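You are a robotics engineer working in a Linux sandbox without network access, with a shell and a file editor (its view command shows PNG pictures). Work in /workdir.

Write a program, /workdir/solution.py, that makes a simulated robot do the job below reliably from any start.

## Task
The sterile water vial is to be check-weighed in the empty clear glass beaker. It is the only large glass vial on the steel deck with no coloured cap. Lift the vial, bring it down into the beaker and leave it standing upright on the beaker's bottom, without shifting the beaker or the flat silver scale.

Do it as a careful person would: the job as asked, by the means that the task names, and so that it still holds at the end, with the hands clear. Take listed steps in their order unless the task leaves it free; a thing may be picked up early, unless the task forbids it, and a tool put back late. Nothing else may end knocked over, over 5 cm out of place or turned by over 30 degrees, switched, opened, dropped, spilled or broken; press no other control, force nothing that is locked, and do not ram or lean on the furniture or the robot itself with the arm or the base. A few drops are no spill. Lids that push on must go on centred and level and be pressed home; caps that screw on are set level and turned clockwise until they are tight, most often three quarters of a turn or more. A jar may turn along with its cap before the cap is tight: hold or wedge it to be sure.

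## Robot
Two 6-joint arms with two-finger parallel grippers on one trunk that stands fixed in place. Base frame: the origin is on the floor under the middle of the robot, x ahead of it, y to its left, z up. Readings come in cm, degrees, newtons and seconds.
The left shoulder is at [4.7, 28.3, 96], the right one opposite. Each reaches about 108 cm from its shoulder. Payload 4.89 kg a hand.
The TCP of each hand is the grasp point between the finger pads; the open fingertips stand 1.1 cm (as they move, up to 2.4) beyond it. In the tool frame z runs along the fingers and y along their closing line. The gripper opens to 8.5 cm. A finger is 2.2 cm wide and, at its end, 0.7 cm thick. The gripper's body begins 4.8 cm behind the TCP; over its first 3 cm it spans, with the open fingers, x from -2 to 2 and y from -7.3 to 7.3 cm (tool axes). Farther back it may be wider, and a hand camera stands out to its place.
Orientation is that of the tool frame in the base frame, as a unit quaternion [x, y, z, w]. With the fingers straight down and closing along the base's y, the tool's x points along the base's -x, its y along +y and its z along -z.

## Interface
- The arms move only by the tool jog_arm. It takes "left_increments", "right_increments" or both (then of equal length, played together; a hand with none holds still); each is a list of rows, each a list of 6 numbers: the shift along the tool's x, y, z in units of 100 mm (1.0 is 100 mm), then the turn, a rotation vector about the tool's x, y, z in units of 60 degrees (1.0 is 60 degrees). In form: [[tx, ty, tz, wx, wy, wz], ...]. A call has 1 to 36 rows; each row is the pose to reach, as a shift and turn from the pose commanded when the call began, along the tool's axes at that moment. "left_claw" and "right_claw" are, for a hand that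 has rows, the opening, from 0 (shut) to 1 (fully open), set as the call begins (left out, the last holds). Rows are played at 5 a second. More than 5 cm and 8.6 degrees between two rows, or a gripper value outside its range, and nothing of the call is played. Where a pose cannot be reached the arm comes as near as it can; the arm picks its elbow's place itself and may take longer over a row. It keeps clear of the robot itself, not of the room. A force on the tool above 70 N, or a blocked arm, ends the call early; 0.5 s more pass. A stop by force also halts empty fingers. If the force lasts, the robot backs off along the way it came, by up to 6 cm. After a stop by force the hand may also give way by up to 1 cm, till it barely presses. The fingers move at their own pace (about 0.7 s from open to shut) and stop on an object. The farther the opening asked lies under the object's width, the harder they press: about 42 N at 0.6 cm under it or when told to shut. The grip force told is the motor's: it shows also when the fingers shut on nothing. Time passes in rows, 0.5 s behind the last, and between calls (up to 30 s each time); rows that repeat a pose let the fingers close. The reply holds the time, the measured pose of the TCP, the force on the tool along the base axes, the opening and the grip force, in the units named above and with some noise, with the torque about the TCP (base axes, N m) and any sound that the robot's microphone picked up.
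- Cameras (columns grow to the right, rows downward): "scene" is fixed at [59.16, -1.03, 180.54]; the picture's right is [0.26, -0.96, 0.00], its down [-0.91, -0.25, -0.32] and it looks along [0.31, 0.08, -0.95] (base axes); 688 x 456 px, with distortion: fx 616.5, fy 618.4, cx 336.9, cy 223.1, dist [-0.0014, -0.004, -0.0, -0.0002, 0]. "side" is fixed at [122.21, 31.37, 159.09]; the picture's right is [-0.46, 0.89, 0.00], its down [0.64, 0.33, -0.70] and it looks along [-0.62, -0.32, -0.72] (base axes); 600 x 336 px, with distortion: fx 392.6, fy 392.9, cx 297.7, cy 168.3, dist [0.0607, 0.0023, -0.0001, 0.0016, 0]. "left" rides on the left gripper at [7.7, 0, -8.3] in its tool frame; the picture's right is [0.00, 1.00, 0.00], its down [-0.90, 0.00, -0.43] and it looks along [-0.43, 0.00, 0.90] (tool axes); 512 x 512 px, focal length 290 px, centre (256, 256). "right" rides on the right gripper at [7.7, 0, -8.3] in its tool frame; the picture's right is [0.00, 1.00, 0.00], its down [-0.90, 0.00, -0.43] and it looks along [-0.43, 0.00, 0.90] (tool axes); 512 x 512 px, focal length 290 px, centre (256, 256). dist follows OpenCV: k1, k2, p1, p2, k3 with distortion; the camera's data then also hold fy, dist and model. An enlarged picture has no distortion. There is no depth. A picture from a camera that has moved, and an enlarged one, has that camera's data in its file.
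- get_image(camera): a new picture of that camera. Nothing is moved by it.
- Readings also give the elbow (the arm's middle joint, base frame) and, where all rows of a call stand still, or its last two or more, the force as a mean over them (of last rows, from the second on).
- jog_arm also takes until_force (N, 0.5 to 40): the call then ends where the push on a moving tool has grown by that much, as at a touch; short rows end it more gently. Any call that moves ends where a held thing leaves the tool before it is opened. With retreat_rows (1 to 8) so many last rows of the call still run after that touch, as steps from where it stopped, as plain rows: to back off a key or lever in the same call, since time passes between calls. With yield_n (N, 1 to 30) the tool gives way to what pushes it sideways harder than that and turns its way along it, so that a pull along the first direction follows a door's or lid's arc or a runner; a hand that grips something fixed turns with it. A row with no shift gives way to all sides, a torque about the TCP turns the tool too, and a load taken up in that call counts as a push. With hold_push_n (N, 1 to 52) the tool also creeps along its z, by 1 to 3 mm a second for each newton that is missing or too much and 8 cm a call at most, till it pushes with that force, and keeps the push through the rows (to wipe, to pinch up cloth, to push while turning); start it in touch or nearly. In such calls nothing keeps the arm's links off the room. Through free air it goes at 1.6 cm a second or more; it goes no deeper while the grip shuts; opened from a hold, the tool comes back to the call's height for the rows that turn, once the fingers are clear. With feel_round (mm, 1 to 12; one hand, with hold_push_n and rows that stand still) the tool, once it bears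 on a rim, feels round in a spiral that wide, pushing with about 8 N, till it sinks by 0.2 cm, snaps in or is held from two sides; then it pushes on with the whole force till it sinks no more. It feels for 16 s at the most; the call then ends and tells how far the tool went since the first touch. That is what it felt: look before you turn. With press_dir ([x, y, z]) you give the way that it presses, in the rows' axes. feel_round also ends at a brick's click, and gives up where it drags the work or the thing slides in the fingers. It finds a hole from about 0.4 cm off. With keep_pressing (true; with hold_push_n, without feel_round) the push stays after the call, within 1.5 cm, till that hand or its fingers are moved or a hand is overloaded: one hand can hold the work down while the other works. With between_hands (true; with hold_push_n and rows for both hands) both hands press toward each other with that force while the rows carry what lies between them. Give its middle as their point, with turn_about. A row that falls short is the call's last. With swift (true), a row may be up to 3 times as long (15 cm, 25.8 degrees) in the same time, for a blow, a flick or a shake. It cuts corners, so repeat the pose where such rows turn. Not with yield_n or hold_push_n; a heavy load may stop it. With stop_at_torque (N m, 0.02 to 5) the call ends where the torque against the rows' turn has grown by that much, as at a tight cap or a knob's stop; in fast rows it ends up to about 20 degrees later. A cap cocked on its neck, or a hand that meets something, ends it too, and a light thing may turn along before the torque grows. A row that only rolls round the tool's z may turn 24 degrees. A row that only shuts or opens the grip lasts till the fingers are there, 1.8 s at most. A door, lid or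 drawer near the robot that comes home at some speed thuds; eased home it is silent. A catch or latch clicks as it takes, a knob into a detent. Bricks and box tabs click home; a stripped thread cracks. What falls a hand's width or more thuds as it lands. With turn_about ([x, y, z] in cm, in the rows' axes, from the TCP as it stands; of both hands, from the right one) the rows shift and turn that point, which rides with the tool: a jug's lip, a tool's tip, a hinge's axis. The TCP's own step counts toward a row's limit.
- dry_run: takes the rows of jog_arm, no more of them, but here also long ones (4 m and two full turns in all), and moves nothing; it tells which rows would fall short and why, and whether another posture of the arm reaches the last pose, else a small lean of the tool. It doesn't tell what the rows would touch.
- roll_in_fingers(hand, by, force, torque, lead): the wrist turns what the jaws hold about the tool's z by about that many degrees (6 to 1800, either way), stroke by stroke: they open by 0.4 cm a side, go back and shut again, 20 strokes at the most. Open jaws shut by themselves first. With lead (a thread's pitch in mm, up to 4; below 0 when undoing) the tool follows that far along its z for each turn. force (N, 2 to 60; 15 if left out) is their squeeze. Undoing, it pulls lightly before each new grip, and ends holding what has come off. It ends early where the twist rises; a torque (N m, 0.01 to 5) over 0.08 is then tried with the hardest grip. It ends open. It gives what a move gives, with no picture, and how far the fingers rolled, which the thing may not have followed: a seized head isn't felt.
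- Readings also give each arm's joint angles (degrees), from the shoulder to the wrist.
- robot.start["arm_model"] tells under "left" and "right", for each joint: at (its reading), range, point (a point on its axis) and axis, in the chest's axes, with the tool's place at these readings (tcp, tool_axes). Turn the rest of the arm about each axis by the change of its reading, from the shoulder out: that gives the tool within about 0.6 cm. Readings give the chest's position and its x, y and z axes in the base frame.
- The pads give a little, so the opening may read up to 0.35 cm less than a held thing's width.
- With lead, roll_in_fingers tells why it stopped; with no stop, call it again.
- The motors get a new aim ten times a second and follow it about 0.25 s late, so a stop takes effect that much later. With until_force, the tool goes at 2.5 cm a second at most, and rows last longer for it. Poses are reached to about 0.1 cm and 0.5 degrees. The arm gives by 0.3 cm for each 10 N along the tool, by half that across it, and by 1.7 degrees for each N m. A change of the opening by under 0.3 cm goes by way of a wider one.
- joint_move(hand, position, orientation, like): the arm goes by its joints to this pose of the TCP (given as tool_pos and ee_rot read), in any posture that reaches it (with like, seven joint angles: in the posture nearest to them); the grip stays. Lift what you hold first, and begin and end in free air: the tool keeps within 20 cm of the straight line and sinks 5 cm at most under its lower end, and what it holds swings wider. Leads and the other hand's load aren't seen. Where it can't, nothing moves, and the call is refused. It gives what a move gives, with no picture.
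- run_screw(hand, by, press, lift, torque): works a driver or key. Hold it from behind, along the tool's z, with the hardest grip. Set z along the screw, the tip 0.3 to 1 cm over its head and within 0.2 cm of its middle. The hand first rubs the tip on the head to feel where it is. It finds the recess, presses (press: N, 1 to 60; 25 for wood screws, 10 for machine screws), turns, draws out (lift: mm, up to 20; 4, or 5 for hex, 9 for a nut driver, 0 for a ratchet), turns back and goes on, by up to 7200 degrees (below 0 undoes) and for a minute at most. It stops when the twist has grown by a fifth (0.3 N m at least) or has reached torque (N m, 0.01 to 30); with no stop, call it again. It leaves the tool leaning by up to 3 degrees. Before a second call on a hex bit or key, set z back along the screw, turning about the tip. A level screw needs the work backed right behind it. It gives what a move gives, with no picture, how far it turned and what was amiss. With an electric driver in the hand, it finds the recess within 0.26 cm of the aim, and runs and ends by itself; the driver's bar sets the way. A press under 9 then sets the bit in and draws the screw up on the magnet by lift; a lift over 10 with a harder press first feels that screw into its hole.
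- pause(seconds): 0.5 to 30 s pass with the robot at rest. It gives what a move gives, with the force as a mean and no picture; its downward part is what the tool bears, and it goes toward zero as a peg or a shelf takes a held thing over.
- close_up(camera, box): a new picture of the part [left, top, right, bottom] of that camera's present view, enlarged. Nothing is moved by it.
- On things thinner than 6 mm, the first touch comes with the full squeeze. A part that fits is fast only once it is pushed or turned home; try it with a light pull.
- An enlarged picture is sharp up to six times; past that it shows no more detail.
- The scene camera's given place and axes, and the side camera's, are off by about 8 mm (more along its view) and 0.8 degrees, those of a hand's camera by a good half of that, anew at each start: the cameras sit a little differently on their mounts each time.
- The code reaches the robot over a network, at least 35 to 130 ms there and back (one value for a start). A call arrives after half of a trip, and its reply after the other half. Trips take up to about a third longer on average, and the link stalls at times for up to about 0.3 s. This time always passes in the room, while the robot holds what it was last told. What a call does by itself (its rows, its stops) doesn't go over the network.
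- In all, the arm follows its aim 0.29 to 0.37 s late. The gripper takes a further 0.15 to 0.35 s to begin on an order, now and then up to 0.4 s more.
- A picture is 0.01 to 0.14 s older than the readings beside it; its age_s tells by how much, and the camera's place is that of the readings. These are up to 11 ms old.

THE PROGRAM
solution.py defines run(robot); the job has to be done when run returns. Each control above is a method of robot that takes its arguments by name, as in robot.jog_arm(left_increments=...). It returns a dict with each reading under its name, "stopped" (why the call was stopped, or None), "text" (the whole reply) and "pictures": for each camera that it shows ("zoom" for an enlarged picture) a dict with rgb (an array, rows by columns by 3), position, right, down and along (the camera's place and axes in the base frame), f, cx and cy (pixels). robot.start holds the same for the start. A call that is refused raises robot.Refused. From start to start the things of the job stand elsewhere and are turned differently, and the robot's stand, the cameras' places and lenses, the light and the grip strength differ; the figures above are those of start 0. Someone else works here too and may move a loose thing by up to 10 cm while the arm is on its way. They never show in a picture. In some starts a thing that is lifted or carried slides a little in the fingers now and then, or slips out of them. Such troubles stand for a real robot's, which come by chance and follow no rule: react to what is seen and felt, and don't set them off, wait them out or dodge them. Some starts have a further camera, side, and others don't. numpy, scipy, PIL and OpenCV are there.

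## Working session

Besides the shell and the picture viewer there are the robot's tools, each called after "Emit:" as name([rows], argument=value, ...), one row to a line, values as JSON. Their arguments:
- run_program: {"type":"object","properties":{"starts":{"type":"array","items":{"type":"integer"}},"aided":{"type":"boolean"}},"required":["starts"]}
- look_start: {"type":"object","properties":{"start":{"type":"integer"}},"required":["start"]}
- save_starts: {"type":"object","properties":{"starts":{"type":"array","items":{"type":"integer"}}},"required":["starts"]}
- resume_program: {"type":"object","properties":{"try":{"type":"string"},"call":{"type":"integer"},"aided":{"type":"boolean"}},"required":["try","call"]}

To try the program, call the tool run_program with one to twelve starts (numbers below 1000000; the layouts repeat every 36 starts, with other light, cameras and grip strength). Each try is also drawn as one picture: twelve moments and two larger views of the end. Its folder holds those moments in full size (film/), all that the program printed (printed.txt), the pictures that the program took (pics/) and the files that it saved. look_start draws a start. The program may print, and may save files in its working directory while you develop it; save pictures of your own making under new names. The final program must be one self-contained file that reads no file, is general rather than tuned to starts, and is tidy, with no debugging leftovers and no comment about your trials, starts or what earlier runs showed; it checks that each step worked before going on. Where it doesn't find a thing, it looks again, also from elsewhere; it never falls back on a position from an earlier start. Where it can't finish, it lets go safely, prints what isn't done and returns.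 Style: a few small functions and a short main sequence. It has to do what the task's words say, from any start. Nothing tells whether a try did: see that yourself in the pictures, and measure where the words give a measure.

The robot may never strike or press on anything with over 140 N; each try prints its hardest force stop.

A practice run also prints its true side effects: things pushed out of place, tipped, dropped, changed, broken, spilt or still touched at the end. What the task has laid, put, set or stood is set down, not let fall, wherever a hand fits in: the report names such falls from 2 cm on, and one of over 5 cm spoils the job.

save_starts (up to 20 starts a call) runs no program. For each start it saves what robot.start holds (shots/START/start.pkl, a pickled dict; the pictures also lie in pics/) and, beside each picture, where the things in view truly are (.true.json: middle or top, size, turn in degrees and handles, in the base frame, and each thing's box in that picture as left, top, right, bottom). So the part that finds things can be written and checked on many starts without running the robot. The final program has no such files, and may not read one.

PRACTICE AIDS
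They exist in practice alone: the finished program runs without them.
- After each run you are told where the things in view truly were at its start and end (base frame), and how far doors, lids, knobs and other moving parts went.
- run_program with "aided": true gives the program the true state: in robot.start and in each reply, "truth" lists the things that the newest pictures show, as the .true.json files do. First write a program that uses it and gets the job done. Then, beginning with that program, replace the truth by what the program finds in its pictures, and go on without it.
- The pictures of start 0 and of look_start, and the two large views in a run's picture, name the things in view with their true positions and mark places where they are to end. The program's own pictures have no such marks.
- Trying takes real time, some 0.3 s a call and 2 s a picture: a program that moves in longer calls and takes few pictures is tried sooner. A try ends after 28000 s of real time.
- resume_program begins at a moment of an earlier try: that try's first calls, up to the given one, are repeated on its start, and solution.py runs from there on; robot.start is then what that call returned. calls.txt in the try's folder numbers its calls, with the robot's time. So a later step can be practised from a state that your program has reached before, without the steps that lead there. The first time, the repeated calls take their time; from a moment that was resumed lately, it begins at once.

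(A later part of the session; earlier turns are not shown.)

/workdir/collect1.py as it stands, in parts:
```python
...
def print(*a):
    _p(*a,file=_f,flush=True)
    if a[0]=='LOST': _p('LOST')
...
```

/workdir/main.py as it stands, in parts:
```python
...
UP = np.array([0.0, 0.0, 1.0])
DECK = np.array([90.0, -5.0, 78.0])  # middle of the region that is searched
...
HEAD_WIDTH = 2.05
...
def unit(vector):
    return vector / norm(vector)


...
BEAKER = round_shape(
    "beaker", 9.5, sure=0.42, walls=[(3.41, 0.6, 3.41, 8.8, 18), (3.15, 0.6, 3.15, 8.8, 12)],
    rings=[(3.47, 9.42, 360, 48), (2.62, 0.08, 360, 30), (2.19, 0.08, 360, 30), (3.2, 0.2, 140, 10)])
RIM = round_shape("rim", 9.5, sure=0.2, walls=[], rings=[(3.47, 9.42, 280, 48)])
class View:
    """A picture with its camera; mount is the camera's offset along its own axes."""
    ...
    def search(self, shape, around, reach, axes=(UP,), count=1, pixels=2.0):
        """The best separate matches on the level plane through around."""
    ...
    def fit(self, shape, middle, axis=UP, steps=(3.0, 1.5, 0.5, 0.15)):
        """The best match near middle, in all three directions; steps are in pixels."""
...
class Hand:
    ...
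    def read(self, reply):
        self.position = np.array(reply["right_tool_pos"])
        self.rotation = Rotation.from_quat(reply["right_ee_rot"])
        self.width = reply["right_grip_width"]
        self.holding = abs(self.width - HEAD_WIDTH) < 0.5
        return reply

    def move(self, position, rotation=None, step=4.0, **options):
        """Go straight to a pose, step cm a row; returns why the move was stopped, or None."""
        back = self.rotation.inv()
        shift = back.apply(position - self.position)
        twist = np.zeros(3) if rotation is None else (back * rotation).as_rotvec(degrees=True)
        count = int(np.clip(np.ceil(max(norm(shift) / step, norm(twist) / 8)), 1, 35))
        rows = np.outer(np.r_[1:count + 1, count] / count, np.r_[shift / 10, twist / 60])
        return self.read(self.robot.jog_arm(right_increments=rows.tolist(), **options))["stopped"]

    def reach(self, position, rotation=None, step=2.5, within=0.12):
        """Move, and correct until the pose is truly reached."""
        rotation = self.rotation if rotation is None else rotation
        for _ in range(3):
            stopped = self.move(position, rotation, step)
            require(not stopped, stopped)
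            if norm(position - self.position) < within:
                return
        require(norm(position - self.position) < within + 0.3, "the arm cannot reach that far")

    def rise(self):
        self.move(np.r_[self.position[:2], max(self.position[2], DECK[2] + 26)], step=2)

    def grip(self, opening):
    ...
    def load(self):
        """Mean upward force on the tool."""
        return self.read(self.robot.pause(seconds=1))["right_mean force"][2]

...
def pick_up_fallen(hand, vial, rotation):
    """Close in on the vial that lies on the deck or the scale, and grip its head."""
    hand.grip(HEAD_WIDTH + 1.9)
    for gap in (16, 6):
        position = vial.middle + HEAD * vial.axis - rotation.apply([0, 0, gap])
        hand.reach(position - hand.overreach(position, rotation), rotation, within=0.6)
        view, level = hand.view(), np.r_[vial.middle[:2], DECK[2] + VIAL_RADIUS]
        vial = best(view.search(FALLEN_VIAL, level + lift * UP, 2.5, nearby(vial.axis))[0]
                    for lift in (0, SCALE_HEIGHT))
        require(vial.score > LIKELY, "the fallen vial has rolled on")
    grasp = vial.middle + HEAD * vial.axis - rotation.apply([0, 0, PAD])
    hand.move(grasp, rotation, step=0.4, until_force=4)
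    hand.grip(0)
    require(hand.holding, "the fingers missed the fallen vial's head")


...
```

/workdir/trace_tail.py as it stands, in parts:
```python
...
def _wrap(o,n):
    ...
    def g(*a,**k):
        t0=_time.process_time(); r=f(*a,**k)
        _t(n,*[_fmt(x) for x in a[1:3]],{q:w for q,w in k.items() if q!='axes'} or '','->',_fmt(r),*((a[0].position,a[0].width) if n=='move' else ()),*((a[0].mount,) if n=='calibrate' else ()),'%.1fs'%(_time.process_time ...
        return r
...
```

Emit:
run_program(starts=[9,10,11,19,14,12,8,20], aided=true)

```text
start 9: the program ran to its end; ended at 255 s after 148 calls; force stops 0; side effects: none; picture: runs/016_start9/film.png
truly, at the start (base frame, cm): sterile water vial middle [84.0, -23.5, 83.3], turned -163.0 degrees; lab beaker middle [95.8, 15.2, 84.5], turned -90.0 degrees
truly, at the end (base frame, cm): sterile water vial middle [95.8, 14.8, 85.5], turned -140.0 degrees; lab beaker middle [95.8, 15.2, 84.5], turned -90.0 degrees
truly, parts that move: bench scale tare button slides from 0 (shut) to 2 (open) mm: -0 at the start, -0 to -0 on the way, -0 at the end; left mixer button slides from 0 (shut) to 4 (open) mm: -0 at the start, -0 to -0 on the way, -0 at the end; right mixer button slides from 0 (shut) to 4 (open) mm: -0 at the start, -0 to -0 on the way, -0 at the end; cell power switch turns from -22 (shut) to 22 (open) degrees: 22 at the start, 22 to 22 on the way, 22 at the end; carousel index button slides from 0 (shut) to 4 (open) mm: -0 at the start, -0 to -0 on the way, -0 at the end; ultraviolet start button slides from 0 (shut) to 4 (open) mm: -0 at the start, -0 to -0 on the way, -0 at the end; label print button slides from 0 (shut) to 4 (open) mm: -0 at the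 start, -0 to -0 on the way, -0 at the end; right cell drawer slides from 0 (shut) to 360 (open) mm: 0 at the start, 0 to 0 on the way, 0 at the end
tip 10 0
Setback: harness
Setback: the vial had fallen over
Setback: the vial had fallen over
The vial stands upright in the beaker.

start 10: the program ran to its end; ended at 185 s after 116 calls; force stops 0; side effects: none; picture: runs/016_start10/film.png
truly, at the start (base frame, cm): sterile water vial middle [92.7, -18.3, 83.3], turned 155.0 degrees; lab beaker middle [95.8, 15.2, 84.5], turned -90.0 degrees
truly, at the end (base frame, cm): sterile water vial middle [95.9, 15.1, 85.5], turned -176.0 degrees; lab beaker middle [95.8, 15.2, 84.5], turned -90.0 degrees
truly, parts that move: bench scale tare button slides from 0 (shut) to 2 (open) mm: -0 at the start, -0 to -0 on the way, -0 at the end; left mixer button slides from 0 (shut) to 4 (open) mm: -0 at the start, -0 to -0 on the way, -0 at the end; right mixer button slides from 0 (shut) to 4 (open) mm: -0 at the start, -0 to -0 on the way, -0 at the end; cell power switch turns from -22 (shut) to 22 (open) degrees: 22 at the start, 22 to 22 on the way, 22 at the end; carousel index button slides from 0 (shut) to 4 (open) mm: -0 at the start, -0 to -0 on the way, -0 at the end; ultraviolet start button slides from 0 (shut) to 4 (open) mm: -0 at the start, -0 to -0 on the way, -0 at the end; label print button slides from 0 (shut) to 4 (open) mm: -0 at the start, -0 to -0 on the way, -0 at the end; mix time dial turns from -60 (shut) to 60 (open) degrees: -60 at the start, -60 to -60 on the way, -60 at the end
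tip 100 0
Setback: harness
Setback: the vial had fallen over
The vial stands upright in the beaker.

start 11: the program ran to its end; ended at 239 s after 155 calls; force stops 0; side effects: none; picture: runs/016_start11/film.png
truly, at the start (base frame, cm): sterile water vial middle [101.1, -8.4, 83.3], turned -54.0 degrees; lab beaker middle [95.8, 10.2, 84.5], turned -90.0 degrees
truly, at the end (base frame, cm): sterile water vial middle [95.8, 10.0, 85.5], turned -8.0 degrees; lab beaker middle [95.9, 10.1, 84.5], turned -90.0 degrees
truly, parts that move: bench scale tare button slides from 0 (shut) to 2 (open) mm: -0 at the start, -0 to -0 on the way, -0 at the end; left mixer button slides from 0 (shut) to 4 (open) mm: -0 at the start, -0 to -0 on the way, -0 at the end; right mixer button slides from 0 (shut) to 4 (open) mm: -0 at the start, -0 to -0 on the way, -0 at the end; cell power switch turns from -22 (shut) to 22 (open) degrees: 22 at the start, 22 to 22 on the way, 22 at the end; sharps bin shutter slides from -114 (shut) to 0 (open) mm: -0 at the start, -0 to -0 on the way, -0 at the end; carousel index button slides from 0 (shut) to 4 (open) mm: -0 at the start, -0 to -0 on the way, -0 at the end; ultraviolet start button slides from 0 (shut) to 4 (open) mm: -0 at the start, -0 to -0 on the way, -0 at the end; label print button slides from 0 (shut) to 4 (open) mm: -0 at the start, -0 to -0 on the way, -0 at the end
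tip -50 0
Setback: harness
Setback: the vial had fallen over
The vial stands upright in the beaker.

start 19: the program ran to its end; ended at 241 s after 136 calls; force stops 0; side effects: none; picture: runs/016_start19/film.png
truly, at the start (base frame, cm): sterile water vial middle [89.1, -22.8, 83.3], turned -156.0 degrees; lab beaker middle [90.8, 10.2, 84.5], turned -90.0 degrees
truly, at the end (base frame, cm): sterile water vial middle [90.8, 9.8, 85.5], turned -123.0 degrees; lab beaker middle [90.9, 10.1, 84.5], turned -90.0 degrees
truly, parts that move: bench scale tare button slides from 0 (shut) to 2 (open) mm: -0 at the start, -0 to -0 on the way, -0 at the end; left mixer button slides from 0 (shut) to 4 (open) mm: -0 at the start, -0 to -0 on the way, -0 at the end; right mixer button slides from 0 (shut) to 4 (open) mm: -0 at the start, -0 to -0 on the way, -0 at the end; cell power switch turns from -22 (shut) to 22 (open) degrees: 22 at the start, 22 to 22 on the way, 22 at the end; carousel index button slides from 0 (shut) to 4 (open) mm: -0 at the start, -0 to -0 on the way, -0 at the end; ultraviolet start button slides from 0 (shut) to 4 (open) mm: -0 at the start, -0 to -0 on the way, -0 at the end; label print button slides from 0 (shut) to 4 (open) mm: -0 at the start, -0 to -0 on the way, -0 at the end; mix time dial turns from -60 (shut) to 60 (open) degrees: -60 at the start, -60 to -60 on the way, -60 at the end
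tip 190 0
Setback: harness
Setback: the vial slipped out as it was lifted
Setback: stopped in row 2 (right hand): the held thing left the tool; the commanded pose is now the measured one
The vial stands upright in the beaker.

start 14: the program ran to its end; ended at 228 s after 145 calls; force stops 0; side effects: none; picture: runs/016_start14/film.png
truly, at the start (base frame, cm): sterile water vial middle [90.0, -22.5, 83.3], turned -44.0 degrees; lab beaker middle [90.8, 10.2, 84.5], turned -90.0 degrees
truly, at the end (base frame, cm): sterile water vial middle [90.8, 10.0, 85.5], turned -102.0 degrees; lab beaker middle [90.8, 10.2, 84.5], turned -90.0 degrees
truly, parts that move: bench scale tare button slides from 0 (shut) to 2 (open) mm: -0 at the start, -0 to -0 on the way, -0 at the end; left mixer button slides from 0 (shut) to 4 (open) mm: -0 at the start, -0 to -0 on the way, -0 at the end; right mixer button slides from 0 (shut) to 4 (open) mm: -0 at the start, -0 to -0 on the way, -0 at the end; cell power switch turns from -22 (shut) to 22 (open) degrees: 22 at the start, 22 to 22 on the way, 22 at the end; carousel index button slides from 0 (shut) to 4 (open) mm: -0 at the start, -0 to -0 on the way, -0 at the end; ultraviolet start button slides from 0 (shut) to 4 (open) mm: -0 at the start, -0 to -0 on the way, -0 at the end; label print button slides from 0 (shut) to 4 (open) mm: -0 at the start, -0 to -0 on the way, -0 at the end; mix time dial turns from -60 (shut) to 60 (open) degrees: -60 at the start, -60 to -60 on the way, -60 at the end
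tip -95 0
Setback: harness
Setback: the fallen vial has rolled on
Setback: the vial had fallen over
The vial stands upright in the beaker.

start 12: the program ran to its end; ended at 246 s after 150 calls; force stops 0; side effects: none; picture: runs/016_start12/film.png
truly, at the start (base frame, cm): sterile water vial middle [92.9, -18.6, 83.3], turned 64.0 degrees; lab beaker middle [90.8, 15.2, 84.5], turned -90.0 degrees; bench scale tare button middle [80.4, 9.5, 79.9], slid to -0.0 (shut 0.0, open 0.2); sharps bin middle [90.8, 49.9, 99.0], turned -90.0 degrees; bench scale middle [89.0, 15.0, 78.9], turned -90.0 degrees
truly, at the end (base frame, cm): sterile water vial middle [90.8, 15.1, 85.5], turned 61.0 degrees; lab beaker middle [90.8, 15.2, 84.5], turned -90.0 degrees; bench scale tare button middle [80.4, 9.5, 79.9], slid to -0.0 (shut 0.0, open 0.2); sharps bin middle [90.8, 49.9, 99.0], turned -90.0 degrees; bench scale middle [89.0, 15.0, 78.9], turned -90.0 degrees
truly, parts that move: bench scale tare button slides from 0 (shut) to 2 (open) mm: -0 at the start, -0 to -0 on the way, -0 at the end; left mixer button slides from 0 (shut) to 4 (open) mm: -0 at the start, -0 to -0 on the way, -0 at the end; right mixer button slides from 0 (shut) to 4 (open) mm: -0 at the start, -0 to -0 on the way, -0 at the end; cell power switch turns from -22 (shut) to 22 (open) degrees: 22 at the start, 22 to 22 on the way, 22 at the end; carousel index button slides from 0 (shut) to 4 (open) mm: -0 at the start, -0 to -0 on the way, -0 at the end; ultraviolet start button slides from 0 (shut) to 4 (open) mm: -0 at the start, -0 to -0 on the way, -0 at the end; label print button slides from 0 (shut) to 4 (open) mm: -0 at the start, -0 to -0 on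 the way, -0 at the end; mix time dial turns from -60 (shut) to 60 (open) degrees: -60 at the start, -60 to -60 on the way, -60 at the end
tip 50 0
Setback: harness
Setback: the vial had fallen over
Setback: the vial had fallen over
The vial stands upright in the beaker.

start 8: the program ran to its end; ended at 181 s after 112 calls; force stops 0; side effects: none; picture: runs/016_start8/film.png
truly, at the start (base frame, cm): sterile water vial middle [87.9, -11.4, 83.3], turned -175.0 degrees; lab beaker middle [85.8, 10.2, 84.5], turned -90.0 degrees; sharps bin middle [85.8, 44.9, 99.0], turned -90.0 degrees; sharps bin shutter middle [88.4, 44.9, 119.8], slid to -0.0 (shut -11.4, open 0.0); bench scale tare button middle [75.4, 4.5, 79.9], slid to -0.0 (shut 0.0, open 0.2); bench scale middle [84.0, 10.0, 78.9], turned -90.0 degrees
truly, at the end (base frame, cm): sterile water vial middle [85.7, 9.5, 85.5], turned -155.0 degrees; lab beaker middle [85.7, 10.1, 84.5], turned -90.0 degrees; sharps bin middle [85.8, 44.9, 99.0], turned -90.0 degrees; sharps bin shutter middle [88.4, 44.9, 119.8], slid to -0.0 (shut -11.4, open 0.0); bench scale tare button middle [75.4, 4.5, 79.9], slid to -0.0 (shut 0.0, open 0.2); bench scale middle [84.0, 10.0, 78.9], turned -90.0 degrees
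truly, parts that move: sharps bin shutter slides from -114 (shut) to 0 (open) mm: -0 at the start, -0 to -0 on the way, -0 at the end; bench scale tare button slides from 0 (shut) to 2 (open) mm: -0 at the start, -0 to -0 on the way, -0 at the end; left mixer button slides from 0 (shut) to 4 (open) mm: -0 at the start, -0 to -0 on the way, -0 at the end; right mixer button slides from 0 (shut) to 4 (open) mm: -0 at the start, -0 to -0 on the way, -0 at the end; cell power switch turns from -22 (shut) to 22 (open) degrees: 22 at the start, 22 to 22 on the way, 22 at the end; carousel index button slides from 0 (shut) to 4 (open) mm: -0 at the start, -0 to -0 on the way, -0 at the end; ultraviolet start button slides from 0 (shut) to 4 (open) mm: -0 at the start, -0 to -0 on the way, -0 at the end; label print button slides from 0 (shut) to 4 (open) mm: -0 at the start, -0 to -0 on the way, -0 at the end
tip -135 0
Setback: harness
Setback: the vial had fallen over
The vial stands upright in the beaker.

start 20: the program ran to its end; ended at 214 s after 135 calls; force stops 0; side effects: none; picture: runs/016_start20/film.png
truly, at the start (base frame, cm): sterile water vial middle [87.8, -9.8, 83.3], turned -85.0 degrees; lab beaker middle [85.8, 10.2, 84.5], turned -90.0 degrees; bench scale tare button middle [75.4, 4.5, 79.9], slid to -0.0 (shut 0.0, open 0.2)
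truly, at the end (base frame, cm): sterile water vial middle [85.2, 9.4, 85.5], turned -30.0 degrees; lab beaker middle [85.7, 10.1, 84.5], turned -90.0 degrees; bench scale tare button middle [75.4, 4.5, 79.9], slid to -0.0 (shut 0.0, open 0.2)
truly, parts that move: bench scale tare button slides from 0 (shut) to 2 (open) mm: -0 at the start, -0 to -0 on the way, -0 at the end; left mixer button slides from 0 (shut) to 4 (open) mm: -0 at the start, -0 to -0 on the way, -0 at the end; right mixer button slides from 0 (shut) to 4 (open) mm: -0 at the start, -0 to -0 on the way, -0 at the end; cell power switch turns from -22 (shut) to 22 (open) degrees: 22 at the start, 22 to 22 on the way, 22 at the end; carousel index button slides from 0 (shut) to 4 (open) mm: -0 at the start, -0 to -0 on the way, -0 at the end; sharps bin shutter slides from -114 (shut) to 0 (open) mm: -0 at the start, -0 to -0 on the way, -0 at the end; ultraviolet start button slides from 0 (shut) to 4 (open) mm: -0 at the start, -0 to -0 on the way, -0 at the end; label print button slides from 0 (shut) to 4 (open) mm: -0 at the start, -0 to -0 on the way, -0 at the end
tip 92 8
Setback: the vial slipped out as it was lifted
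Setback: harness
Setback: the vial had fallen over
The vial stands upright in the beaker.
```

```bash
cd /workdir && f(){ sed -n '/TIPPED/,$p' $1 | grep -v "spot capped\|^find \[\|find_near beaker" | cut -c1-190 | sed 's/  */ /g'; }; echo == 19; f runs/016_start19/trace.txt | head -75; echo == 14;  f runs/016_start14/trace.txt | head -42
```

```text
== 19
======== TIPPED 190
move [ 84.4 -18.97 104. ] {'step': 2} -> None [ 84.34 -19.02 103.98] 8.06 
 NOTE right hand out of reach, approached as far as the arm can: row 1 (row 1: joint 6 at its end (1 is at the shoulder); short by 1.5 cm and 8.0 degrees)
move [ 53.62 -25.96 121.46] R[ -0. 180. 0.] -> None [ 84.29 -18.93 104.06] 8.06 
PIC 9 scene ([89.7, -17.8, 80.4], 88) ([90.8, 10.2, 84.5], 0)
move [85.92 6.91 99.08] R[ 31. 145. 0.] {'right_claw': 1} -> None [85.72 6.96 99.1 ] 8.53 
PIC 10 right ([89.7, -17.8, 80.4], 88) ([90.8, 10.2, 84.5], 0)
move [ 53.62 -25.96 121.46] R[ -0. 180. 0.] -> None [ 53.75 -25.97 121.95] 8.53 
PIC 11 scene ([89.7, -17.8, 80.4], 88) ([90.8, 10.2, 84.5], 0)
PIC 12 scene ([89.7, -17.8, 80.4], 88) ([90.8, 10.2, 84.5], 0)
move [ 83.68 -19.42 98. ] R[ 16. 145. 0.] {'right_claw': 1} -> None [ 83.78 -19.65 97.8 ] 8.53 
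PIC 13 right ([89.7, -17.8, 80.4], 88) ([90.8, 10.2, 84.5], 0)
find_near vial [ 90.14 -17.54 80.42] -> F(0.73 [ 89.79 -17.87 80.37] [-1. -0.03 0. ]) 1.3s
clear_grip F(0.73 [ 89.79 -17.87 80.37] [-1. -0.03 0. ]) F(0.85 [90.65 9.89 84.61] ) -> [R[ 2. 148. 180.] 58] 
move [ 83.78 -19.65 97.8 ] {'right_claw': 0.46470588235294114} -> None [ 83.81 -19.59 97.79] 3.92 
move [ 76.17 -18.35 93.94] R[ 2. 148. 180.] -> None [ 76.09 -18.22 93.87] 3.92 
PIC 14 right ([89.7, -17.8, 80.4], 88) ([90.8, 10.2, 84.5], 0)
move [ 81.4 -18.23 85.51] R[ 2. 148. 180.] -> None [ 81.46 -18.24 85.57] 3.92 
PIC 15 right ([89.7, -17.8, 80.4], 88) ([90.8, 10.2, 84.5], 0)
move [ 84.05 -18.12 81.1 ] R[ 2. 148. 180.] {'step': 0.4, 'until_force': 4} -> None [ 83.86 -18.08 81.09] 3.92 
move [ 83.86 -18.08 81.09] {'right_claw': 0.0} -> None [ 83.86 -18.09 81.09] 2.03 
pick_up_fallen F(0.73 [ 89.79 -17.87 80.37] [-1. -0.03 0. ]) R[ 2. 148. 180.] -> None 
move [ 83.86 -18.09 85.09] R[ 2. 148. 180.] -> None [ 83.95 -18.1 85. ] 0.0 
move [ 83.95 -18.1 104. ] {'step': 2} -> stopped in row 1 (right hand): the held thing left the tool; the commanded pose is now the measured one [ 83.97 -18.12 84.96] 0.0 
 NOTE right hand out of reach, approached as far as the arm can: row 1 (row 1: joint 6 at its end (1 is at the shoulder); short by 1.8 cm and 7.0 degrees)
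move [ 53.62 -25.96 121.46] R[ -0. 180. 0.] -> None [ 83.76 -18.09 85.21] 0.0 
PIC 16 scene ([89.4, -17.9, 80.4], 88) ([90.8, 10.2, 84.5], 0)
move [85.92 6.91 99.08] R[ 31. 145. 0.] {'right_claw': 1} -> None [85.95 6.88 98.91] 8.49 
PIC 17 right ([89.4, -17.9, 80.4], 88) ([90.8, 10.2, 84.5], 0)
move [ 53.62 -25.96 121.46] R[ -0. 180. 0.] -> None [ 53.46 -25.7 121.39] 8.49 
PIC 18 scene ([89.4, -17.9, 80.4], 88) ([90.8, 10.2, 84.5], 0)
PIC 19 scene ([89.4, -17.9, 80.4], 88) ([90.8, 10.2, 84.5], 0)
move [ 83.43 -19.42 98. ] R[ 16. 145. -0.] {'right_claw': 1} -> None [ 83.58 -19.41 98.14] 8.49 
PIC 20 right ([89.4, -17.9, 80.4], 88) ([90.8, 10.2, 84.5], 0)
find_near vial [ 89.88 -17.54 80.42] -> F(0.74 [ 89.38 -17.96 80.6 ] [-1. -0.03 0. ]) 1.4s
clear_grip F(0.74 [ 89.38 -17.96 80.6 ] [-1. -0.03 0. ]) F(0.82 [90.64 9.86 84.6 ] ) -> [R[ 2. 148. 180.] 58] 
move [ 83.58 -19.41 98.14] {'right_claw': 0.46470588235294114} -> None [ 83.56 -19.39 98.12] 3.95 
move [ 75.76 -18.44 94.17] R[ 2. 148. 180.] -> None [ 75.52 -18.53 94.11] 3.95 
PIC 21 right ([89.4, -17.9, 80.4], 88) ([90.8, 10.2, 84.5], 0)
move [ 81.01 -18.3 85.51] R[ 2. 148. 180.] -> None [ 81.13 -18.28 85.43] 3.95 
PIC 22 right ([89.4, -17.9, 80.4], 88) ([90.8, 10.2, 84.5], 0)
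move [ 83.75 -18.21 81.1 ] R[ 2. 148. 180.] {'step': 0.4, 'until_force': 4} -> None [ 83.79 -18.29 81.3 ] 3.95 
move [ 83.79 -18.29 81.3 ] {'right_claw': 0.0} -> None [ 83.78 -18.29 81.3 ] 2.04 
pick_up_fallen F(0.74 [ 89.38 -17.96 80.6 ] [-1. -0.03 0. ]) R[ 2. 148. 180.] -> None 
move [ 83.78 -18.29 85.3 ] R[ 2. 148. -180.] -> None [ 83.75 -18.18 85.3 ] 2.04 
move [ 88.99 -18.33 92.92] R[ 16. 122. 0.] -> None [ 88.9 -18.42 92.96] 2.04 
carry_low [ 89.64 -18.14 83.35] 58 -> None 
load -> -1.44 
PIC 23 right ([89.9, -18.3, 87.3], 3) ([90.8, 10.2, 84.5], 0)
held_vial -> F(0.53 [ 90.16 -18.16 87.41] [-0.09 -0.03 1. ]) 1.0s
move [ 88.9 -18.26 93.06] R[ 16. 127. -0.] -> None [ 88.98 -18.31 92.96] 2.04 
move [ 88.9 -18.26 93.06] R[ 16. 127. -0.] -> None [ 88.88 -18.17 93.16] 0.0 
move [ 88.9 -18.26 93.06] R[ 16. 127. -0.] -> stopped in row 2 (right hand): the held thing left the tool; the commanded pose is now the measured one [ 88.87 -18.17 93.13] 0.0 
move [ 88.87 -18.17 104. ] {'step': 2} -> None [ 88.98 -18.23 104.09] 0.0 
move [ 53.62 -25.96 121.46] R[ -0. 180. 0.] -> None [ 53.57 -25.97 121.34] 0.0 
PIC 24 scene ([88.6, -17.0, 83.3], 0) ([90.8, 10.2, 84.5], 0)
move [85.92 6.91 99.08] R[ 31. 145. 0.] {'right_claw': 1} -> None [85.84 6.92 99.02] 8.52 
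PIC 25 right ([88.6, -17.0, 83.3], 0) ([90.8, 10.2, 84.5], 0)
move [ 53.62 -25.96 121.46] R[ -0. 180. 0.] -> None [ 53.54 -25.81 121.63] 8.52 
PIC 26 scene ([88.6, -17.0, 83.3], 0) ([90.8, 10.2, 84.5], 0)
move [ 82.73 -18.61 98.18] R[ 17. 145. 0.] {'right_claw': 1} -> None [ 82.97 -18.68 98.08] 8.52 
PIC 27 right ([88.6, -17.0, 83.3], 0) ([90.8, 10.2, 84.5], 0)
find_near vial [ 89.15 -16.65 83.35] -> F(0.62 [ 88.59 -17.04 83.32] ) 
move [ 82.97 -18.68 98.08] {'right_claw': 0.6470588235294118} -> None [ 82.97 -18.68 98.09] 5.5 
move [ 82.26 -18.95 92.6 ] R[ 17. 122. -0.] -> None [ 82. -18.88 92.69] 5.5 
PIC 28 right ([88.6, -17.0, 83.3], 0) ([90.8, 10.2, 84.5], 0)
 pick_up fit vial [ 88.59 -17.04 83.32] -> F(0.64 [ 88.46 -17.11 83.39] )
move [ 87.81 -17.31 88.97] R[ 17. 122. -0.] -> None [ 87.89 -17.37 88.9 ] 5.5 
PIC 29 right ([88.6, -17.0, 83.3], 0) ([90.8, 10.2, 84.5], 0)
 pick_up fit vial [ 88.46 -17.11 83.39] -> F(0.56 [ 88.53 -17.03 83.42] )
move [ 87.88 -17.22 88.99] R[ 17. 122. -0.] -> None [ 87.91 -17.18 89.04] 5.5 
move [ 87.91 -17.18 89.04] {'right_claw': 0.0} -> None [ 87.89 -17.2 89.05] 2.06 
pick_up F(0.62 [ 88.59 -17.04 83.32] ) -> None 
move [ 87.89 -17.2 93.05] R[ 17. 122. -0.] -> None [ 87.73 -17.18 92.92] 2.06 
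move [ 89.02 -18.33 92.92] R[ 16. 122. 0.] -> None [ 89.13 -18.2 93.02] 2.06 
== 14
======== TIPPED -95
move [ 88.63 -23.36 104. ] {'step': 2} -> None [ 88.65 -23.37 104.01] 8.04 
move [ 62.28 -34.81 113.79] R[ -0. 180. 0.] -> None [ 62.24 -34.75 113.73] 8.04 
PIC 9 scene ([90.7, -17.9, 80.4], 88) ([90.8, 10.2, 84.5], 0)
move [86.67 5.69 99.08] R[ 31. 145. -0.] {'right_claw': 1} -> None [86.75 5.84 99.22] 8.51 
PIC 10 right ([90.7, -17.9, 80.4], 88) ([90.8, 10.2, 84.5], 0)
move [ 62.28 -34.81 113.79] R[ -0. 180. 0.] -> None [ 62.15 -34.75 113.73] 8.51 
PIC 11 scene ([90.7, -17.9, 80.4], 88) ([90.8, 10.2, 84.5], 0)
PIC 12 scene ([90.7, -17.9, 80.4], 88) ([90.8, 10.2, 84.5], 0)
move [ 85.82 -20.76 98. ] R[ 15. 145. 0.] {'right_claw': 1} -> None [ 85.77 -20.96 97.85] 8.51 
PIC 13 right ([90.7, -17.9, 80.4], 88) ([90.8, 10.2, 84.5], 0)
find_near vial [ 92.31 -19.03 80.42] -> F(0.73 [ 90.34 -17.98 81.08] [-0.03 -1. 0. ]) 1.1s
clear_grip F(0.73 [ 90.34 -17.98 81.08] [-0.03 -1. 0. ]) F(0.85 [90.79 9.81 84.69] ) -> [R[ 88. 148. 180.] 58] 
move [ 85.77 -20.96 97.85] {'right_claw': 0.46470588235294114} -> None [ 85.74 -20.95 97.86] 3.94 
move [ 89.86 -31.6 94.64] R[ 88. 148. 180.] -> None [ 90.05 -31.61 94.61] 3.94 
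PIC 14 right ([90.7, -17.9, 80.4], 88) ([90.8, 10.2, 84.5], 0)
move [ 90.19 -26.35 85.51] R[ 88. 148. 180.] -> None [ 90.15 -26.34 85.53] 3.94 
PIC 15 right ([91.0, -9.9, 80.4], 88) ([90.8, 10.2, 84.5], 0)
move [ 90.15 -26.34 104. ] {'step': 2} -> None [ 90.08 -26.39 103.91] 3.94 
move [ 62.28 -34.81 113.79] R[ -0. 180. 0.] -> None [ 62.28 -34.9 113.78] 3.94 
PIC 16 scene ([91.0, -9.9, 80.4], 88) ([90.8, 10.2, 84.5], 0)
move [86.67 5.69 99.08] R[ 31. 145. -0.] {'right_claw': 1} -> None [86.73 5.68 99. ] 8.51 
PIC 17 right ([91.0, -9.9, 80.4], 88) ([90.8, 10.2, 84.5], 0)
move [ 62.28 -34.81 113.79] R[ -0. 180. 0.] -> None [ 62.31 -34.74 113.91] 8.51 
PIC 18 scene ([91.0, -9.9, 80.4], 88) ([90.8, 10.2, 84.5], 0)
PIC 19 scene ([91.0, -9.9, 80.4], 88) ([90.8, 10.2, 84.5], 0)
move [ 86.54 -13.11 98. ] R[ 20. 145. 0.] {'right_claw': 1} -> None [ 86.38 -12.97 97.99] 8.51 
PIC 20 right ([91.0, -9.9, 80.4], 88) ([90.8, 10.2, 84.5], 0)
find_near vial [ 92.86 -10.84 80.42] -> F(0.77 [91.13 -9.97 80.58] [-0. -1. 0.]) 1.4s
clear_grip F(0.77 [91.13 -9.97 80.58] [-0. -1. 0.]) F(0.85 [90.79 9.8 84.69] ) -> [R[ 90. 148. 180.] 58] 
move [ 86.38 -12.97 97.99] {'right_claw': 0.46470588235294114} -> None [ 86.39 -12.99 98. ] 4.02 
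move [ 91.13 -23.6 94.14] R[ 90. 148. 180.] -> None [ 91.16 -23.66 94.27] 4.02 
PIC 21 right ([91.0, -9.9, 80.4], 88) ([90.8, 10.2, 84.5], 0)
move [ 91.05 -18.38 85.51] R[ 90. 148. 180.] -> None [ 91.11 -18.43 85.54] 4.02 
PIC 22 right ([91.0, -9.9, 80.4], 88) ([90.8, 10.2, 84.5], 0)
move [ 90.99 -15.69 81.1 ] R[ 90. 148. 180.] {'step': 0.4, 'until_force': 4} -> None [ 91. -15.61 81.08] 4.02 
move [ 91. -15.61 81.08] {'right_claw': 0.0} -> None [ 91. -15.62 81.08] 2.05 
pick_up_fallen F(0.77 [91.13 -9.97 80.58] [-0. -1. 0.]) R[ 90. 148. 180.] -> None 
move [ 91. -15.62 85.08] R[ 91. 148. -179.] -> None [ 90.98 -15.59 85. ] 2.05 
move [ 89.14 -18.39 92.92] R[ 16. 122. 0.] -> None [ 89.14 -18.46 92.92] 2.05 
carry_low [ 89.79 -18.2 83.35] 58 -> None 
load -> -1.66 
```

```bash
cd /workdir && f(){ tac $1 | sed '/^carry_low/q' | tac | cut -c1-170 | sed 's/  */ /g'; }; echo == 20; grep calibrate runs/016_start20/trace.txt; f runs/016_start20/trace.txt; grep -h NOTE runs/016*/trace.txt | cut -c1-200 | sort | uniq -c
```

```text
== 20
calibrate F(0.80 [85.54 10.28 85.24] )  -> F(0.80 [85.67  9.82 84.56] ) [-0.39 -0.59  0.18] 0.8s
carry_low [ 84.62 -18.13 83.35] -> None 
move [ 83.83 -18.29 101.91] R[ 17. 122. -0.] -> None [ 83.78 -18.21 101.84] 2.05 
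move [ 81.29 -4.88 102.33] R[ 33. 122. -0.] -> None [ 81.25 -4.68 102.36] 2.05 
PIC 33 right ([81.9, -4.3, 96.9], 1) ([85.8, 10.2, 84.5], 0)
find_near beaker [85.62 9.87 84.66] -> F(0.75 [85.76 9.73 84.69] ) 
PIC 34 right ([81.9, -4.3, 96.9], 1) ([85.8, 10.2, 84.5], 0)
held_vial -> F(0.65 [81.72 -4.41 96.72] [-0.01 -0.01 1. ]) 1.1s
move [ 85.29 9.46 102.43] R[ 33. 122. -0.] -> None [ 85.43 9.35 102.54] 2.05 
move [ 85.29 9.46 102.43] R[ 33. 122. -0.] -> None [ 85.31 9.4 102.37] 2.05 
PIC 35 right ([85.9, 9.8, 96.9], 1) ([85.8, 10.2, 84.5], 0)
bring_over F(0.81 [85.62 9.87 84.66] ) -> F(0.75 [85.76 9.73 84.69] ) 1.6s
load -> -1.73 
PIC 36 right ([85.9, 9.8, 96.9], 1) ([85.8, 10.2, 84.5], 0)
held_vial -> F(0.72 [85.78 9.67 96.73] [-0.01 -0.01 1. ]) 1.0s
move [85.31 9.4 98.87] {'step': 0.5, 'until_force': 2.5} -> None [85.3 9.31 98.91] 2.05 
PIC 37 right ([85.9, 9.7, 93.4], 1) ([85.8, 10.2, 84.5], 0)
held_vial -> F(0.67 [85.77 9.58 93.27] [-0.01 -0.01 1. ]) 1.0s
move [85.3 9.31 95.41] {'step': 0.5, 'until_force': 2.5} -> None [85.4 9.33 95.41] 2.05 
PIC 38 right ([86.0, 9.7, 89.9], 1) ([85.8, 10.2, 84.5], 0)
held_vial -> F(0.62 [85.87 9.6 89.77] [-0.01 -0.01 1. ]) 1.0s
move [85.4 9.33 92.33] {'step': 0.5, 'until_force': 2.5} -> None [85.34 9.4 92.39] 2.05 
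PIC 39 right ([85.9, 9.8, 86.9], 1) ([85.8, 10.2, 84.5], 0)
held_vial -> F(0.60 [85.81 9.67 86.75] [-0.01 -0.01 1. ]) 1.0s
move [85.34 9.4 90.13] {'step': 0.12, 'until_force': 2} -> stopped in row 14 (right hand): the force on the tool changed by as much as was asked; the commanded pose now
load -> 0.04 
PIC 40 right ([85.6, 9.6, 85.7], 4) ([85.8, 10.1, 84.5], 0)
held_vial -> F(0.54 [85.33 9.39 85.57] [0.06 0.04 1. ]) 1.1s
move [85.33 9.42 91.02] {'right_claw': 0.39411764705882346} -> None [85.33 9.42 91.02] 3.39 
move [81.07 6.65 98.22] R[ 33. 122. -0.] -> None [81.05 6.45 98.25] 3.39 
set_down [85.76 9.73 85.69] -> None 5.1s
PIC 41 right ([85.2, 9.4, 85.5], 0) ([85.7, 10.1, 84.5], 0)
 check_result fit vial [85.76 9.73 85.69] -> F(0.63 [85.01 9.24 85.56] )
move [ 81.05 6.45 104. ] {'step': 2} -> None [ 81.17 6.53 103.87] 3.39 
move [ 57.42 -29.77 117.95] R[ -0. 180. 0.] -> None [ 57.22 -29.64 117.72] 3.39 
      1    NOTE right hand out of reach, approached as far as the arm can: row 1 (row 1: joint 6 at its end (1 is at the shoulder); short by 1.5 cm and 8.0 degrees)
      1    NOTE right hand out of reach, approached as far as the arm can: row 1 (row 1: joint 6 at its end (1 is at the shoulder); short by 1.8 cm and 7.0 degrees)
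      2    NOTE right hand out of reach, approached as far as the arm can: row 10 (row 10: joint 3 at its end (1 is at the shoulder); short by 1.0 cm and 0.0 degrees)
      1    NOTE right hand out of reach, approached as far as the arm can: row 12 (row 12: joint 3 at its end (1 is at the shoulder); short by 2.0 cm and 0.0 degrees)
      1    NOTE right hand out of reach, approached as far as the arm can: row 22 (row 22: joint 6 at its end (1 is at the shoulder); short by 0.3 cm and 8.0 degrees)
```

```bash
cd /workdir && python3 - <<'E'
s=open('main.py').read()
s=s.replace('''        self.move(np.r_[self.position[:2], max(self.position[2], DECK[2] + 26)], step=2)
''','''        for _ in range(3):
            if not self.move(np.r_[self.position[:2], max(self.position[2], DECK[2] + 26)], step=2):
                return
''')
s=s.replace('''        self.width = reply["right_grip_width"]
        self.holding = abs(self.width - HEAD_WIDTH) < 0.5
''','''        self.wrist_roll = reply["right_joint angles"][-1]
        self.holding = abs(reply["right_grip_width"] - HEAD_WIDTH) < 0.5
''')
s=s.replace('''        count = int(np.clip''','''        if norm(twist) > 150 and abs(self.wrist_roll + twist[2]) > 180:  # the wrist must go the long way
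            twist -= 360 * unit(twist)
        count = int(np.clip''')
s=s.replace('"the fallen vial has rolled on"','"the fallen vial is no longer where it was"')
open('main.py','w').write(s)
t=open('trace_tail.py').read().replace("a[0].width","a[0].holding,a[0].wrist_roll"); open('trace_tail.py','w').write(t)
E
grep -n "\.width" main.py; grep -l "row 22\|row 12 (row 12\|row 10 (row" runs/016*/trace.txt; grep -h -B2 -A3 "row 22 (row\|row 12 (row 12\|row 10 (row" runs/016*/trace.txt | cut -c1-170;  f(){ sed -n '/TIPPED/,$p' $1 | grep -v "spot capped\|^find \[\|find_near beaker" | cut -c1-170 | sed 's/  */ /g'; }; echo; f runs/016_start11/trace.txt | sed -n '/clear_grip/,/stand_up/p'
```

```text
runs/016_start12/trace.txt
runs/016_start19/trace.txt
runs/016_start20/trace.txt
runs/016_start9/trace.txt
move [ 86.51 -14.48  81.16] {'right_claw': 0.39411764705882346} -> None [ 86.51 -14.5   81.26] 3.35 
stand_up F(0.54 [ 90.54 -12.63  81.07] [0.77 0.64 0.  ]) F(0.81 [90.72 14.84 84.67] )  -> None 
   NOTE right hand out of reach, approached as far as the arm can: row 10 (row 10: joint 3 at its end (1 is at the shoulder); short by 1.0 cm and 0.0 degrees)
move [ 86.51 -14.5  104.  ] {'step': 2} -> None [ 86.38 -14.59  99.27] 3.35 
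move [ 54.04 -32.63 120.61] R[ -0. 180.   0.]  -> None [ 54.08 -32.64 120.52] 3.35 
PIC 16 scene ([86.7, -9.6, 80.4], 88) ([90.8, 15.2, 84.5], 0)
--
move [ 89.06 -18.35  92.92] R[ 16. 122.   0.]  -> None [ 89.03 -18.24  92.99] 2.05 
carry_low [ 89.71 -18.17  83.35]  -> None 
   NOTE right hand out of reach, approached as far as the arm can: row 22 (row 22: joint 6 at its end (1 is at the shoulder); short by 0.3 cm and 8.0 degrees)
move [ 84.11 -19.11  92.99] R[  10.  148. -180.] {'step': 2} -> None [ 84.41 -19.04  92.9 ] 1.99 
move [ 84.41 -19.04  79.9 ] {'step': 0.4, 'until_force': 2.5} -> stopped in row 33 (right hand): the force on the tool changed by as much as was asked; the commanded pose
move [ 84.45 -18.98  80.76] {'right_claw': 0.9411764705882353} -> None [ 84.4  -18.97  80.76] 8.06 
--
move [80.2  -7.65 81.1 ] {'right_claw': 0.9411764705882353} -> None [80.19 -7.65 81.11] 8.05 
======== TIPPED 92
   NOTE right hand out of reach, approached as far as the arm can: row 12 (row 12: joint 3 at its end (1 is at the shoulder); short by 2.0 cm and 0.0 degrees)
move [ 80.19  -7.65 104.  ] {'step': 2} -> None [ 80.07  -7.82 101.98] 8.05 
move [ 57.42 -29.77 117.95] R[ -0. 180.   0.]  -> None [ 57.18 -29.55 118.06] 8.05 
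PIC 15 scene ([81.3, -13.1, 80.4], 88) ([85.8, 10.2, 84.5], 0)
--
move [ 87.16 -16.26  81.12] {'right_claw': 0.39411764705882346} -> None [ 87.15 -16.26  81.17] 3.37 
stand_up F(0.64 [ 92.57 -13.67  80.4 ] [0.99 0.14 0.  ]) F(0.78 [95.72 14.91 84.59] )  -> None 0.5s
   NOTE right hand out of reach, approached as far as the arm can: row 10 (row 10: joint 3 at its end (1 is at the shoulder); short by 1.0 cm and 0.0 degrees)
move [ 87.15 -16.26 104.  ] {'step': 2} -> None [ 87.17 -16.39  99.28] 3.37 
move [ 46.76 -30.89 114.39] R[ -0. 180.   0.]  -> None [ 46.75 -30.99 114.55] 3.37 
PIC 16 scene ([87.4, -11.3, 80.4], 88) ([95.8, 15.2, 84.5], 0)

clear_grip F(0.67 [ 95.55 -19.11 81.09] [ 0.59 -0.81 0. ]) F(0.79 [95.74 9.9 84.68] ) -> [R[ 67. 146. 117.] 73] 
move [ 87.49 -9.24 106.33] {'right_claw': 0.46470588235294114} -> None [ 87.48 -9.18 106.33] 4.03 
move [ 95.14 -31.56 94.34] R[ 67. 146. 117.] -> None [ 94.97 -31.42 94.2 ] 4.03 
PIC 21 right ([95.8, -19.3, 80.4], 88) ([95.8, 10.2, 84.5], 0)
move [ 97.68 -26.71 85.39] R[ 67. 146. 117.] -> None [ 97.73 -26.87 85.47] 4.03 
PIC 22 right ([95.8, -19.3, 80.4], 88) ([95.8, 10.2, 84.5], 0)
move [ 98.62 -23.87 81.08] R[ 67. 146. 117.] {'step': 0.4, 'until_force': 4} -> stopped in row 15 (right hand): the force on the tool changed by as much as was asked; th
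move [ 98.63 -23.97 81.43] {'right_claw': 0.0} -> None [ 98.63 -23.98 81.41] 2.03 
pick_up_fallen F(0.67 [ 95.55 -19.11 81.09] [ 0.59 -0.81 0. ]) R[ 67. 146. 117.] -> None 
move [ 98.63 -23.98 85.41] R[ 67. 146. 117.] -> None [ 98.62 -24.14 85.44] 2.03 
move [ 94. -18.3 92.73] R[ 15. 107. -0.] -> None [ 94.02 -18.2 92.64] 2.03 
carry_low [ 94.74 -18.1 83.35] 73 -> None 
load -> -1.45 
PIC 23 right ([95.6, -17.9, 87.2], 7) ([95.8, 10.2, 84.5], 0)
held_vial -> F(0.50 [ 95.53 -17.99 87.18] [-0.14 -0.04 0.99]) 1.0s
move [ 94.01 -18.1 92.81] R[ 15. 115. 0.] -> None [ 93.98 -18.09 92.79] 2.03 
PIC 24 right ([94.8, -18.0, 87.1], 2) ([95.8, 10.2, 84.5], 0)
held_vial -> F(0.55 [ 94.71 -18.07 87.16] [-0. -0. 1.]) 0.9s
move [ 93.98 -18.09 89.98] {'step': 0.5, 'until_force': 2.5} -> None [ 93.96 -18.12 90.05] 2.03 
PIC 25 right ([94.8, -18.0, 84.4], 2) ([95.8, 10.2, 84.5], 0)
held_vial -> F(0.51 [ 94.69 -18.09 84.42] [-0. -0. 1.]) 1.1s
move [ 93.96 -18.12 87.78] {'step': 0.12, 'until_force': 2} -> stopped in row 12 (right hand): the force on the tool changed by as much as was asked; the commanded pose 
load -> 0.0 
PIC 26 right ([94.8, -18.0, 83.4], 2) ([95.8, 10.2, 84.5], 0)
held_vial -> F(0.51 [ 94.73 -18.08 83.42] [-0. -0. 1.]) 1.1s
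move [ 93.98 -18.11 89.05] {'right_claw': 0.39411764705882346} -> None [ 93.98 -18.11 89.05] 3.35 
move [ 88.74 -19.54 95.6 ] R[ 15. 115. 0.] -> None [ 88.65 -19.5 95.5 ] 3.35 
set_down [ 94.74 -18.1 83.35] -> None 4.2s
stand_up F(0.67 [ 95.55 -19.11 81.09] [ 0.59 -0.81 0. ]) F(0.79 [95.74 9.9 84.68] ) -> None 4.6s
```

```bash
cd /workdir && cat > chk.py <<'E'
import pickle,glob,re,sys
from main import *
for d in sorted(glob.glob('runs/01[2-6]_*')):
    try: L=pickle.load(open(d+'/log2.pkl','rb')); T=open(d+'/trace.txt').read()
    except Exception as e: continue
    if 'check_result' not in T: continue
    num=lambda s:np.array([float(x) for x in s.split()])
    mount=num(re.findall(r'calibrate.*\) \[([^\]]*)\]',T)[-1]); b=num(re.findall(r'bring_over F.*-> F\(\S+ \[([^\]]*)\]',T)[-1])
    p=dict(L[-1]['pic']); p['rgb']=cv2.imdecode(p['rgb'],1); v=View(p,mount)
    f=v.fit(BEAKER,b); r=v.search(RIM,b,0.5,pixels=1)[0]; s=v.search(BEAKER,b,0.8,pixels=1)[0]
    print(d[5:],'fit %.2f'%f.score,(f.middle-b).round(1),'rim %.2f'%r.score,'search %.2f'%s.score,re.findall(r'check_result.*F\((\S+)',T)[-1])
    # negatives: the same relative view of a free-standing vial
    m=re.search(r'PIC (\d+) right.*\n\s+pick_up fit vial.*F\(\S+ \[([^\]]*)\]',T); p=dict(L[int(m[1])]['pic']); p['rgb']=cv2.imdecode(p['rgb'],1); v=View(p,mount); b=num(m[2])-UP
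    print('      neg fit %.2f rim %.2f search %.2f'%(v.fit(BEAKER,b).score,v.search(RIM,b,0.5,pixels=1)[0].score,v.search(BEAKER,b,0.8,pixels=1)[0].score))
E
python3 chk.py | paste - - 
```

```text
012_start112 fit 0.56 [-0.3 -0.   0.1] rim 0.77 search 0.57 0.53	      neg fit 0.25 rim 0.29 search 0.19
012_start124 fit 0.50 [-0.2 -0.1  0.1] rim 0.80 search 0.52 0.58	      neg fit 0.28 rim 0.10 search 0.24
012_start37 fit 0.53 [-0.   0.1  0. ] rim 0.84 search 0.55 0.60	      neg fit 0.27 rim 0.23 search 0.14
012_start38 fit 0.54 [-0.1  0.1  0. ] rim 0.84 search 0.56 0.61	      neg fit 0.33 rim 0.30 search 0.30
012_start72 fit 0.57 [-0.2 -0.   0.1] rim 0.76 search 0.60 0.54	      neg fit 0.28 rim 0.16 search 0.24
012_start75 fit 0.56 [0.  0.1 0. ] rim 0.86 search 0.58 0.56	      neg fit 0.30 rim 0.31 search 0.20
012_start77 fit 0.61 [-0.3 -0.1  0.1] rim 0.81 search 0.62 0.52	      neg fit 0.30 rim 0.28 search 0.23
012_start79 fit 0.49 [ 0.5  0.2 -0. ] rim 0.78 search 0.52 0.54	      neg fit 0.34 rim 0.27 search 0.24
012_start84 fit 0.50 [0.1 0.  0.1] rim 0.88 search 0.52 0.51	      neg fit 0.30 rim 0.22 search 0.20
012_start86 fit 0.50 [-0.1  0.1  0.2] rim 0.83 search 0.49 0.55	      neg fit 0.31 rim 0.29 search 0.24
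012_start87 fit 0.52 [-0.3 -0.1 -0.2] rim 0.64 search 0.50 0.52	      neg fit 0.31 rim 0.31 search 0.24
012_start90 fit 0.55 [-0.2  0.   0.1] rim 0.84 search 0.59 0.59	      neg fit 0.29 rim 0.22 search 0.18
014_start10 fit 0.55 [ 0.   0.2 -0.1] rim 0.73 search 0.57 0.60	      neg fit 0.30 rim 0.31 search 0.16
014_start11 fit 0.51 [ 0.1  0.1 -0. ] rim 0.88 search 0.52 0.56	      neg fit 0.31 rim 0.22 search 0.29
014_start12 fit 0.56 [-0.2 -0.1  0.1] rim 0.78 search 0.58 0.57	      neg fit 0.28 rim 0.28 search 0.20
014_start14 fit 0.53 [0.1 0.1 0. ] rim 0.88 search 0.55 0.64	      neg fit 0.27 rim 0.25 search 0.23
014_start19 fit 0.53 [0.  0.2 0.1] rim 0.89 search 0.53 0.60	      neg fit 0.24 rim 0.20 search 0.19
014_start20 fit 0.51 [-0.2  0.  -0.1] rim 0.72 search 0.52 0.58	      neg fit 0.32 rim 0.22 search 0.23
014_start8 fit 0.54 [-0.1  0.   0.2] rim 0.82 search 0.53 0.57	      neg fit 0.32 rim 0.29 search 0.22
014_start9 fit 0.47 [0.  0.2 0.2] rim 0.76 search 0.46 0.61	      neg fit 0.31 rim 0.36 search 0.25
015_start10 fit 0.56 [-0.2 -0.  -0.2] rim 0.75 search 0.58 0.63	      neg fit 0.30 rim 0.29 search 0.17
015_start11 fit 0.54 [-0.   0.2  0. ] rim 0.94 search 0.57 0.60	      neg fit 0.30 rim 0.25 search 0.27
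015_start12 fit 0.56 [0.1 0.1 0.1] rim 0.76 search 0.56 0.58	      neg fit 0.29 rim 0.33 search 0.17
015_start14 fit 0.53 [0.1 0.2 0. ] rim 0.84 search 0.54 0.65	      neg fit 0.28 rim 0.30 search 0.21
015_start8 fit 0.53 [0.1 0.3 0.2] rim 0.72 search 0.54 0.56	      neg fit 0.34 rim 0.28 search 0.21
015_start9 fit 0.47 [0.1 0.1 0.2] rim 0.80 search 0.46 0.62	      neg fit 0.33 rim 0.32 search 0.26
016_start10 fit 0.56 [ 0.1  0.1 -0.1] rim 0.79 search 0.58 0.60	      neg fit 0.30 rim 0.28 search 0.17
016_start11 fit 0.51 [-0.   0.   0.1] rim 0.87 search 0.52 0.54	      neg fit 0.30 rim 0.23 search 0.28
016_start12 fit 0.57 [0.  0.1 0.2] rim 0.76 search 0.54 0.57	      neg fit 0.27 rim 0.33 search 0.17
016_start14 fit 0.49 [ 0.2  0.2 -0. ] rim 0.83 search 0.52 0.59	      neg fit 0.28 rim 0.21 search 0.23
016_start19 fit 0.52 [0.1 0.2 0.1] rim 0.81 search 0.51 0.60	      neg fit 0.25 rim 0.29 search 0.20
016_start20 fit 0.54 [-0.3  0.   0. ] rim 0.68 search 0.58 0.63	      neg fit 0.32 rim 0.25 search 0.21
016_start8 fit 0.53 [-0.   0.2  0.2] rim 0.79 search 0.53 0.55	      neg fit 0.31 rim 0.33 search 0.26
016_start9 fit 0.47 [0.  0.2 0.2] rim 0.82 search 0.45 0.61	      neg fit 0.28 rim 0.29 search 0.26
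```

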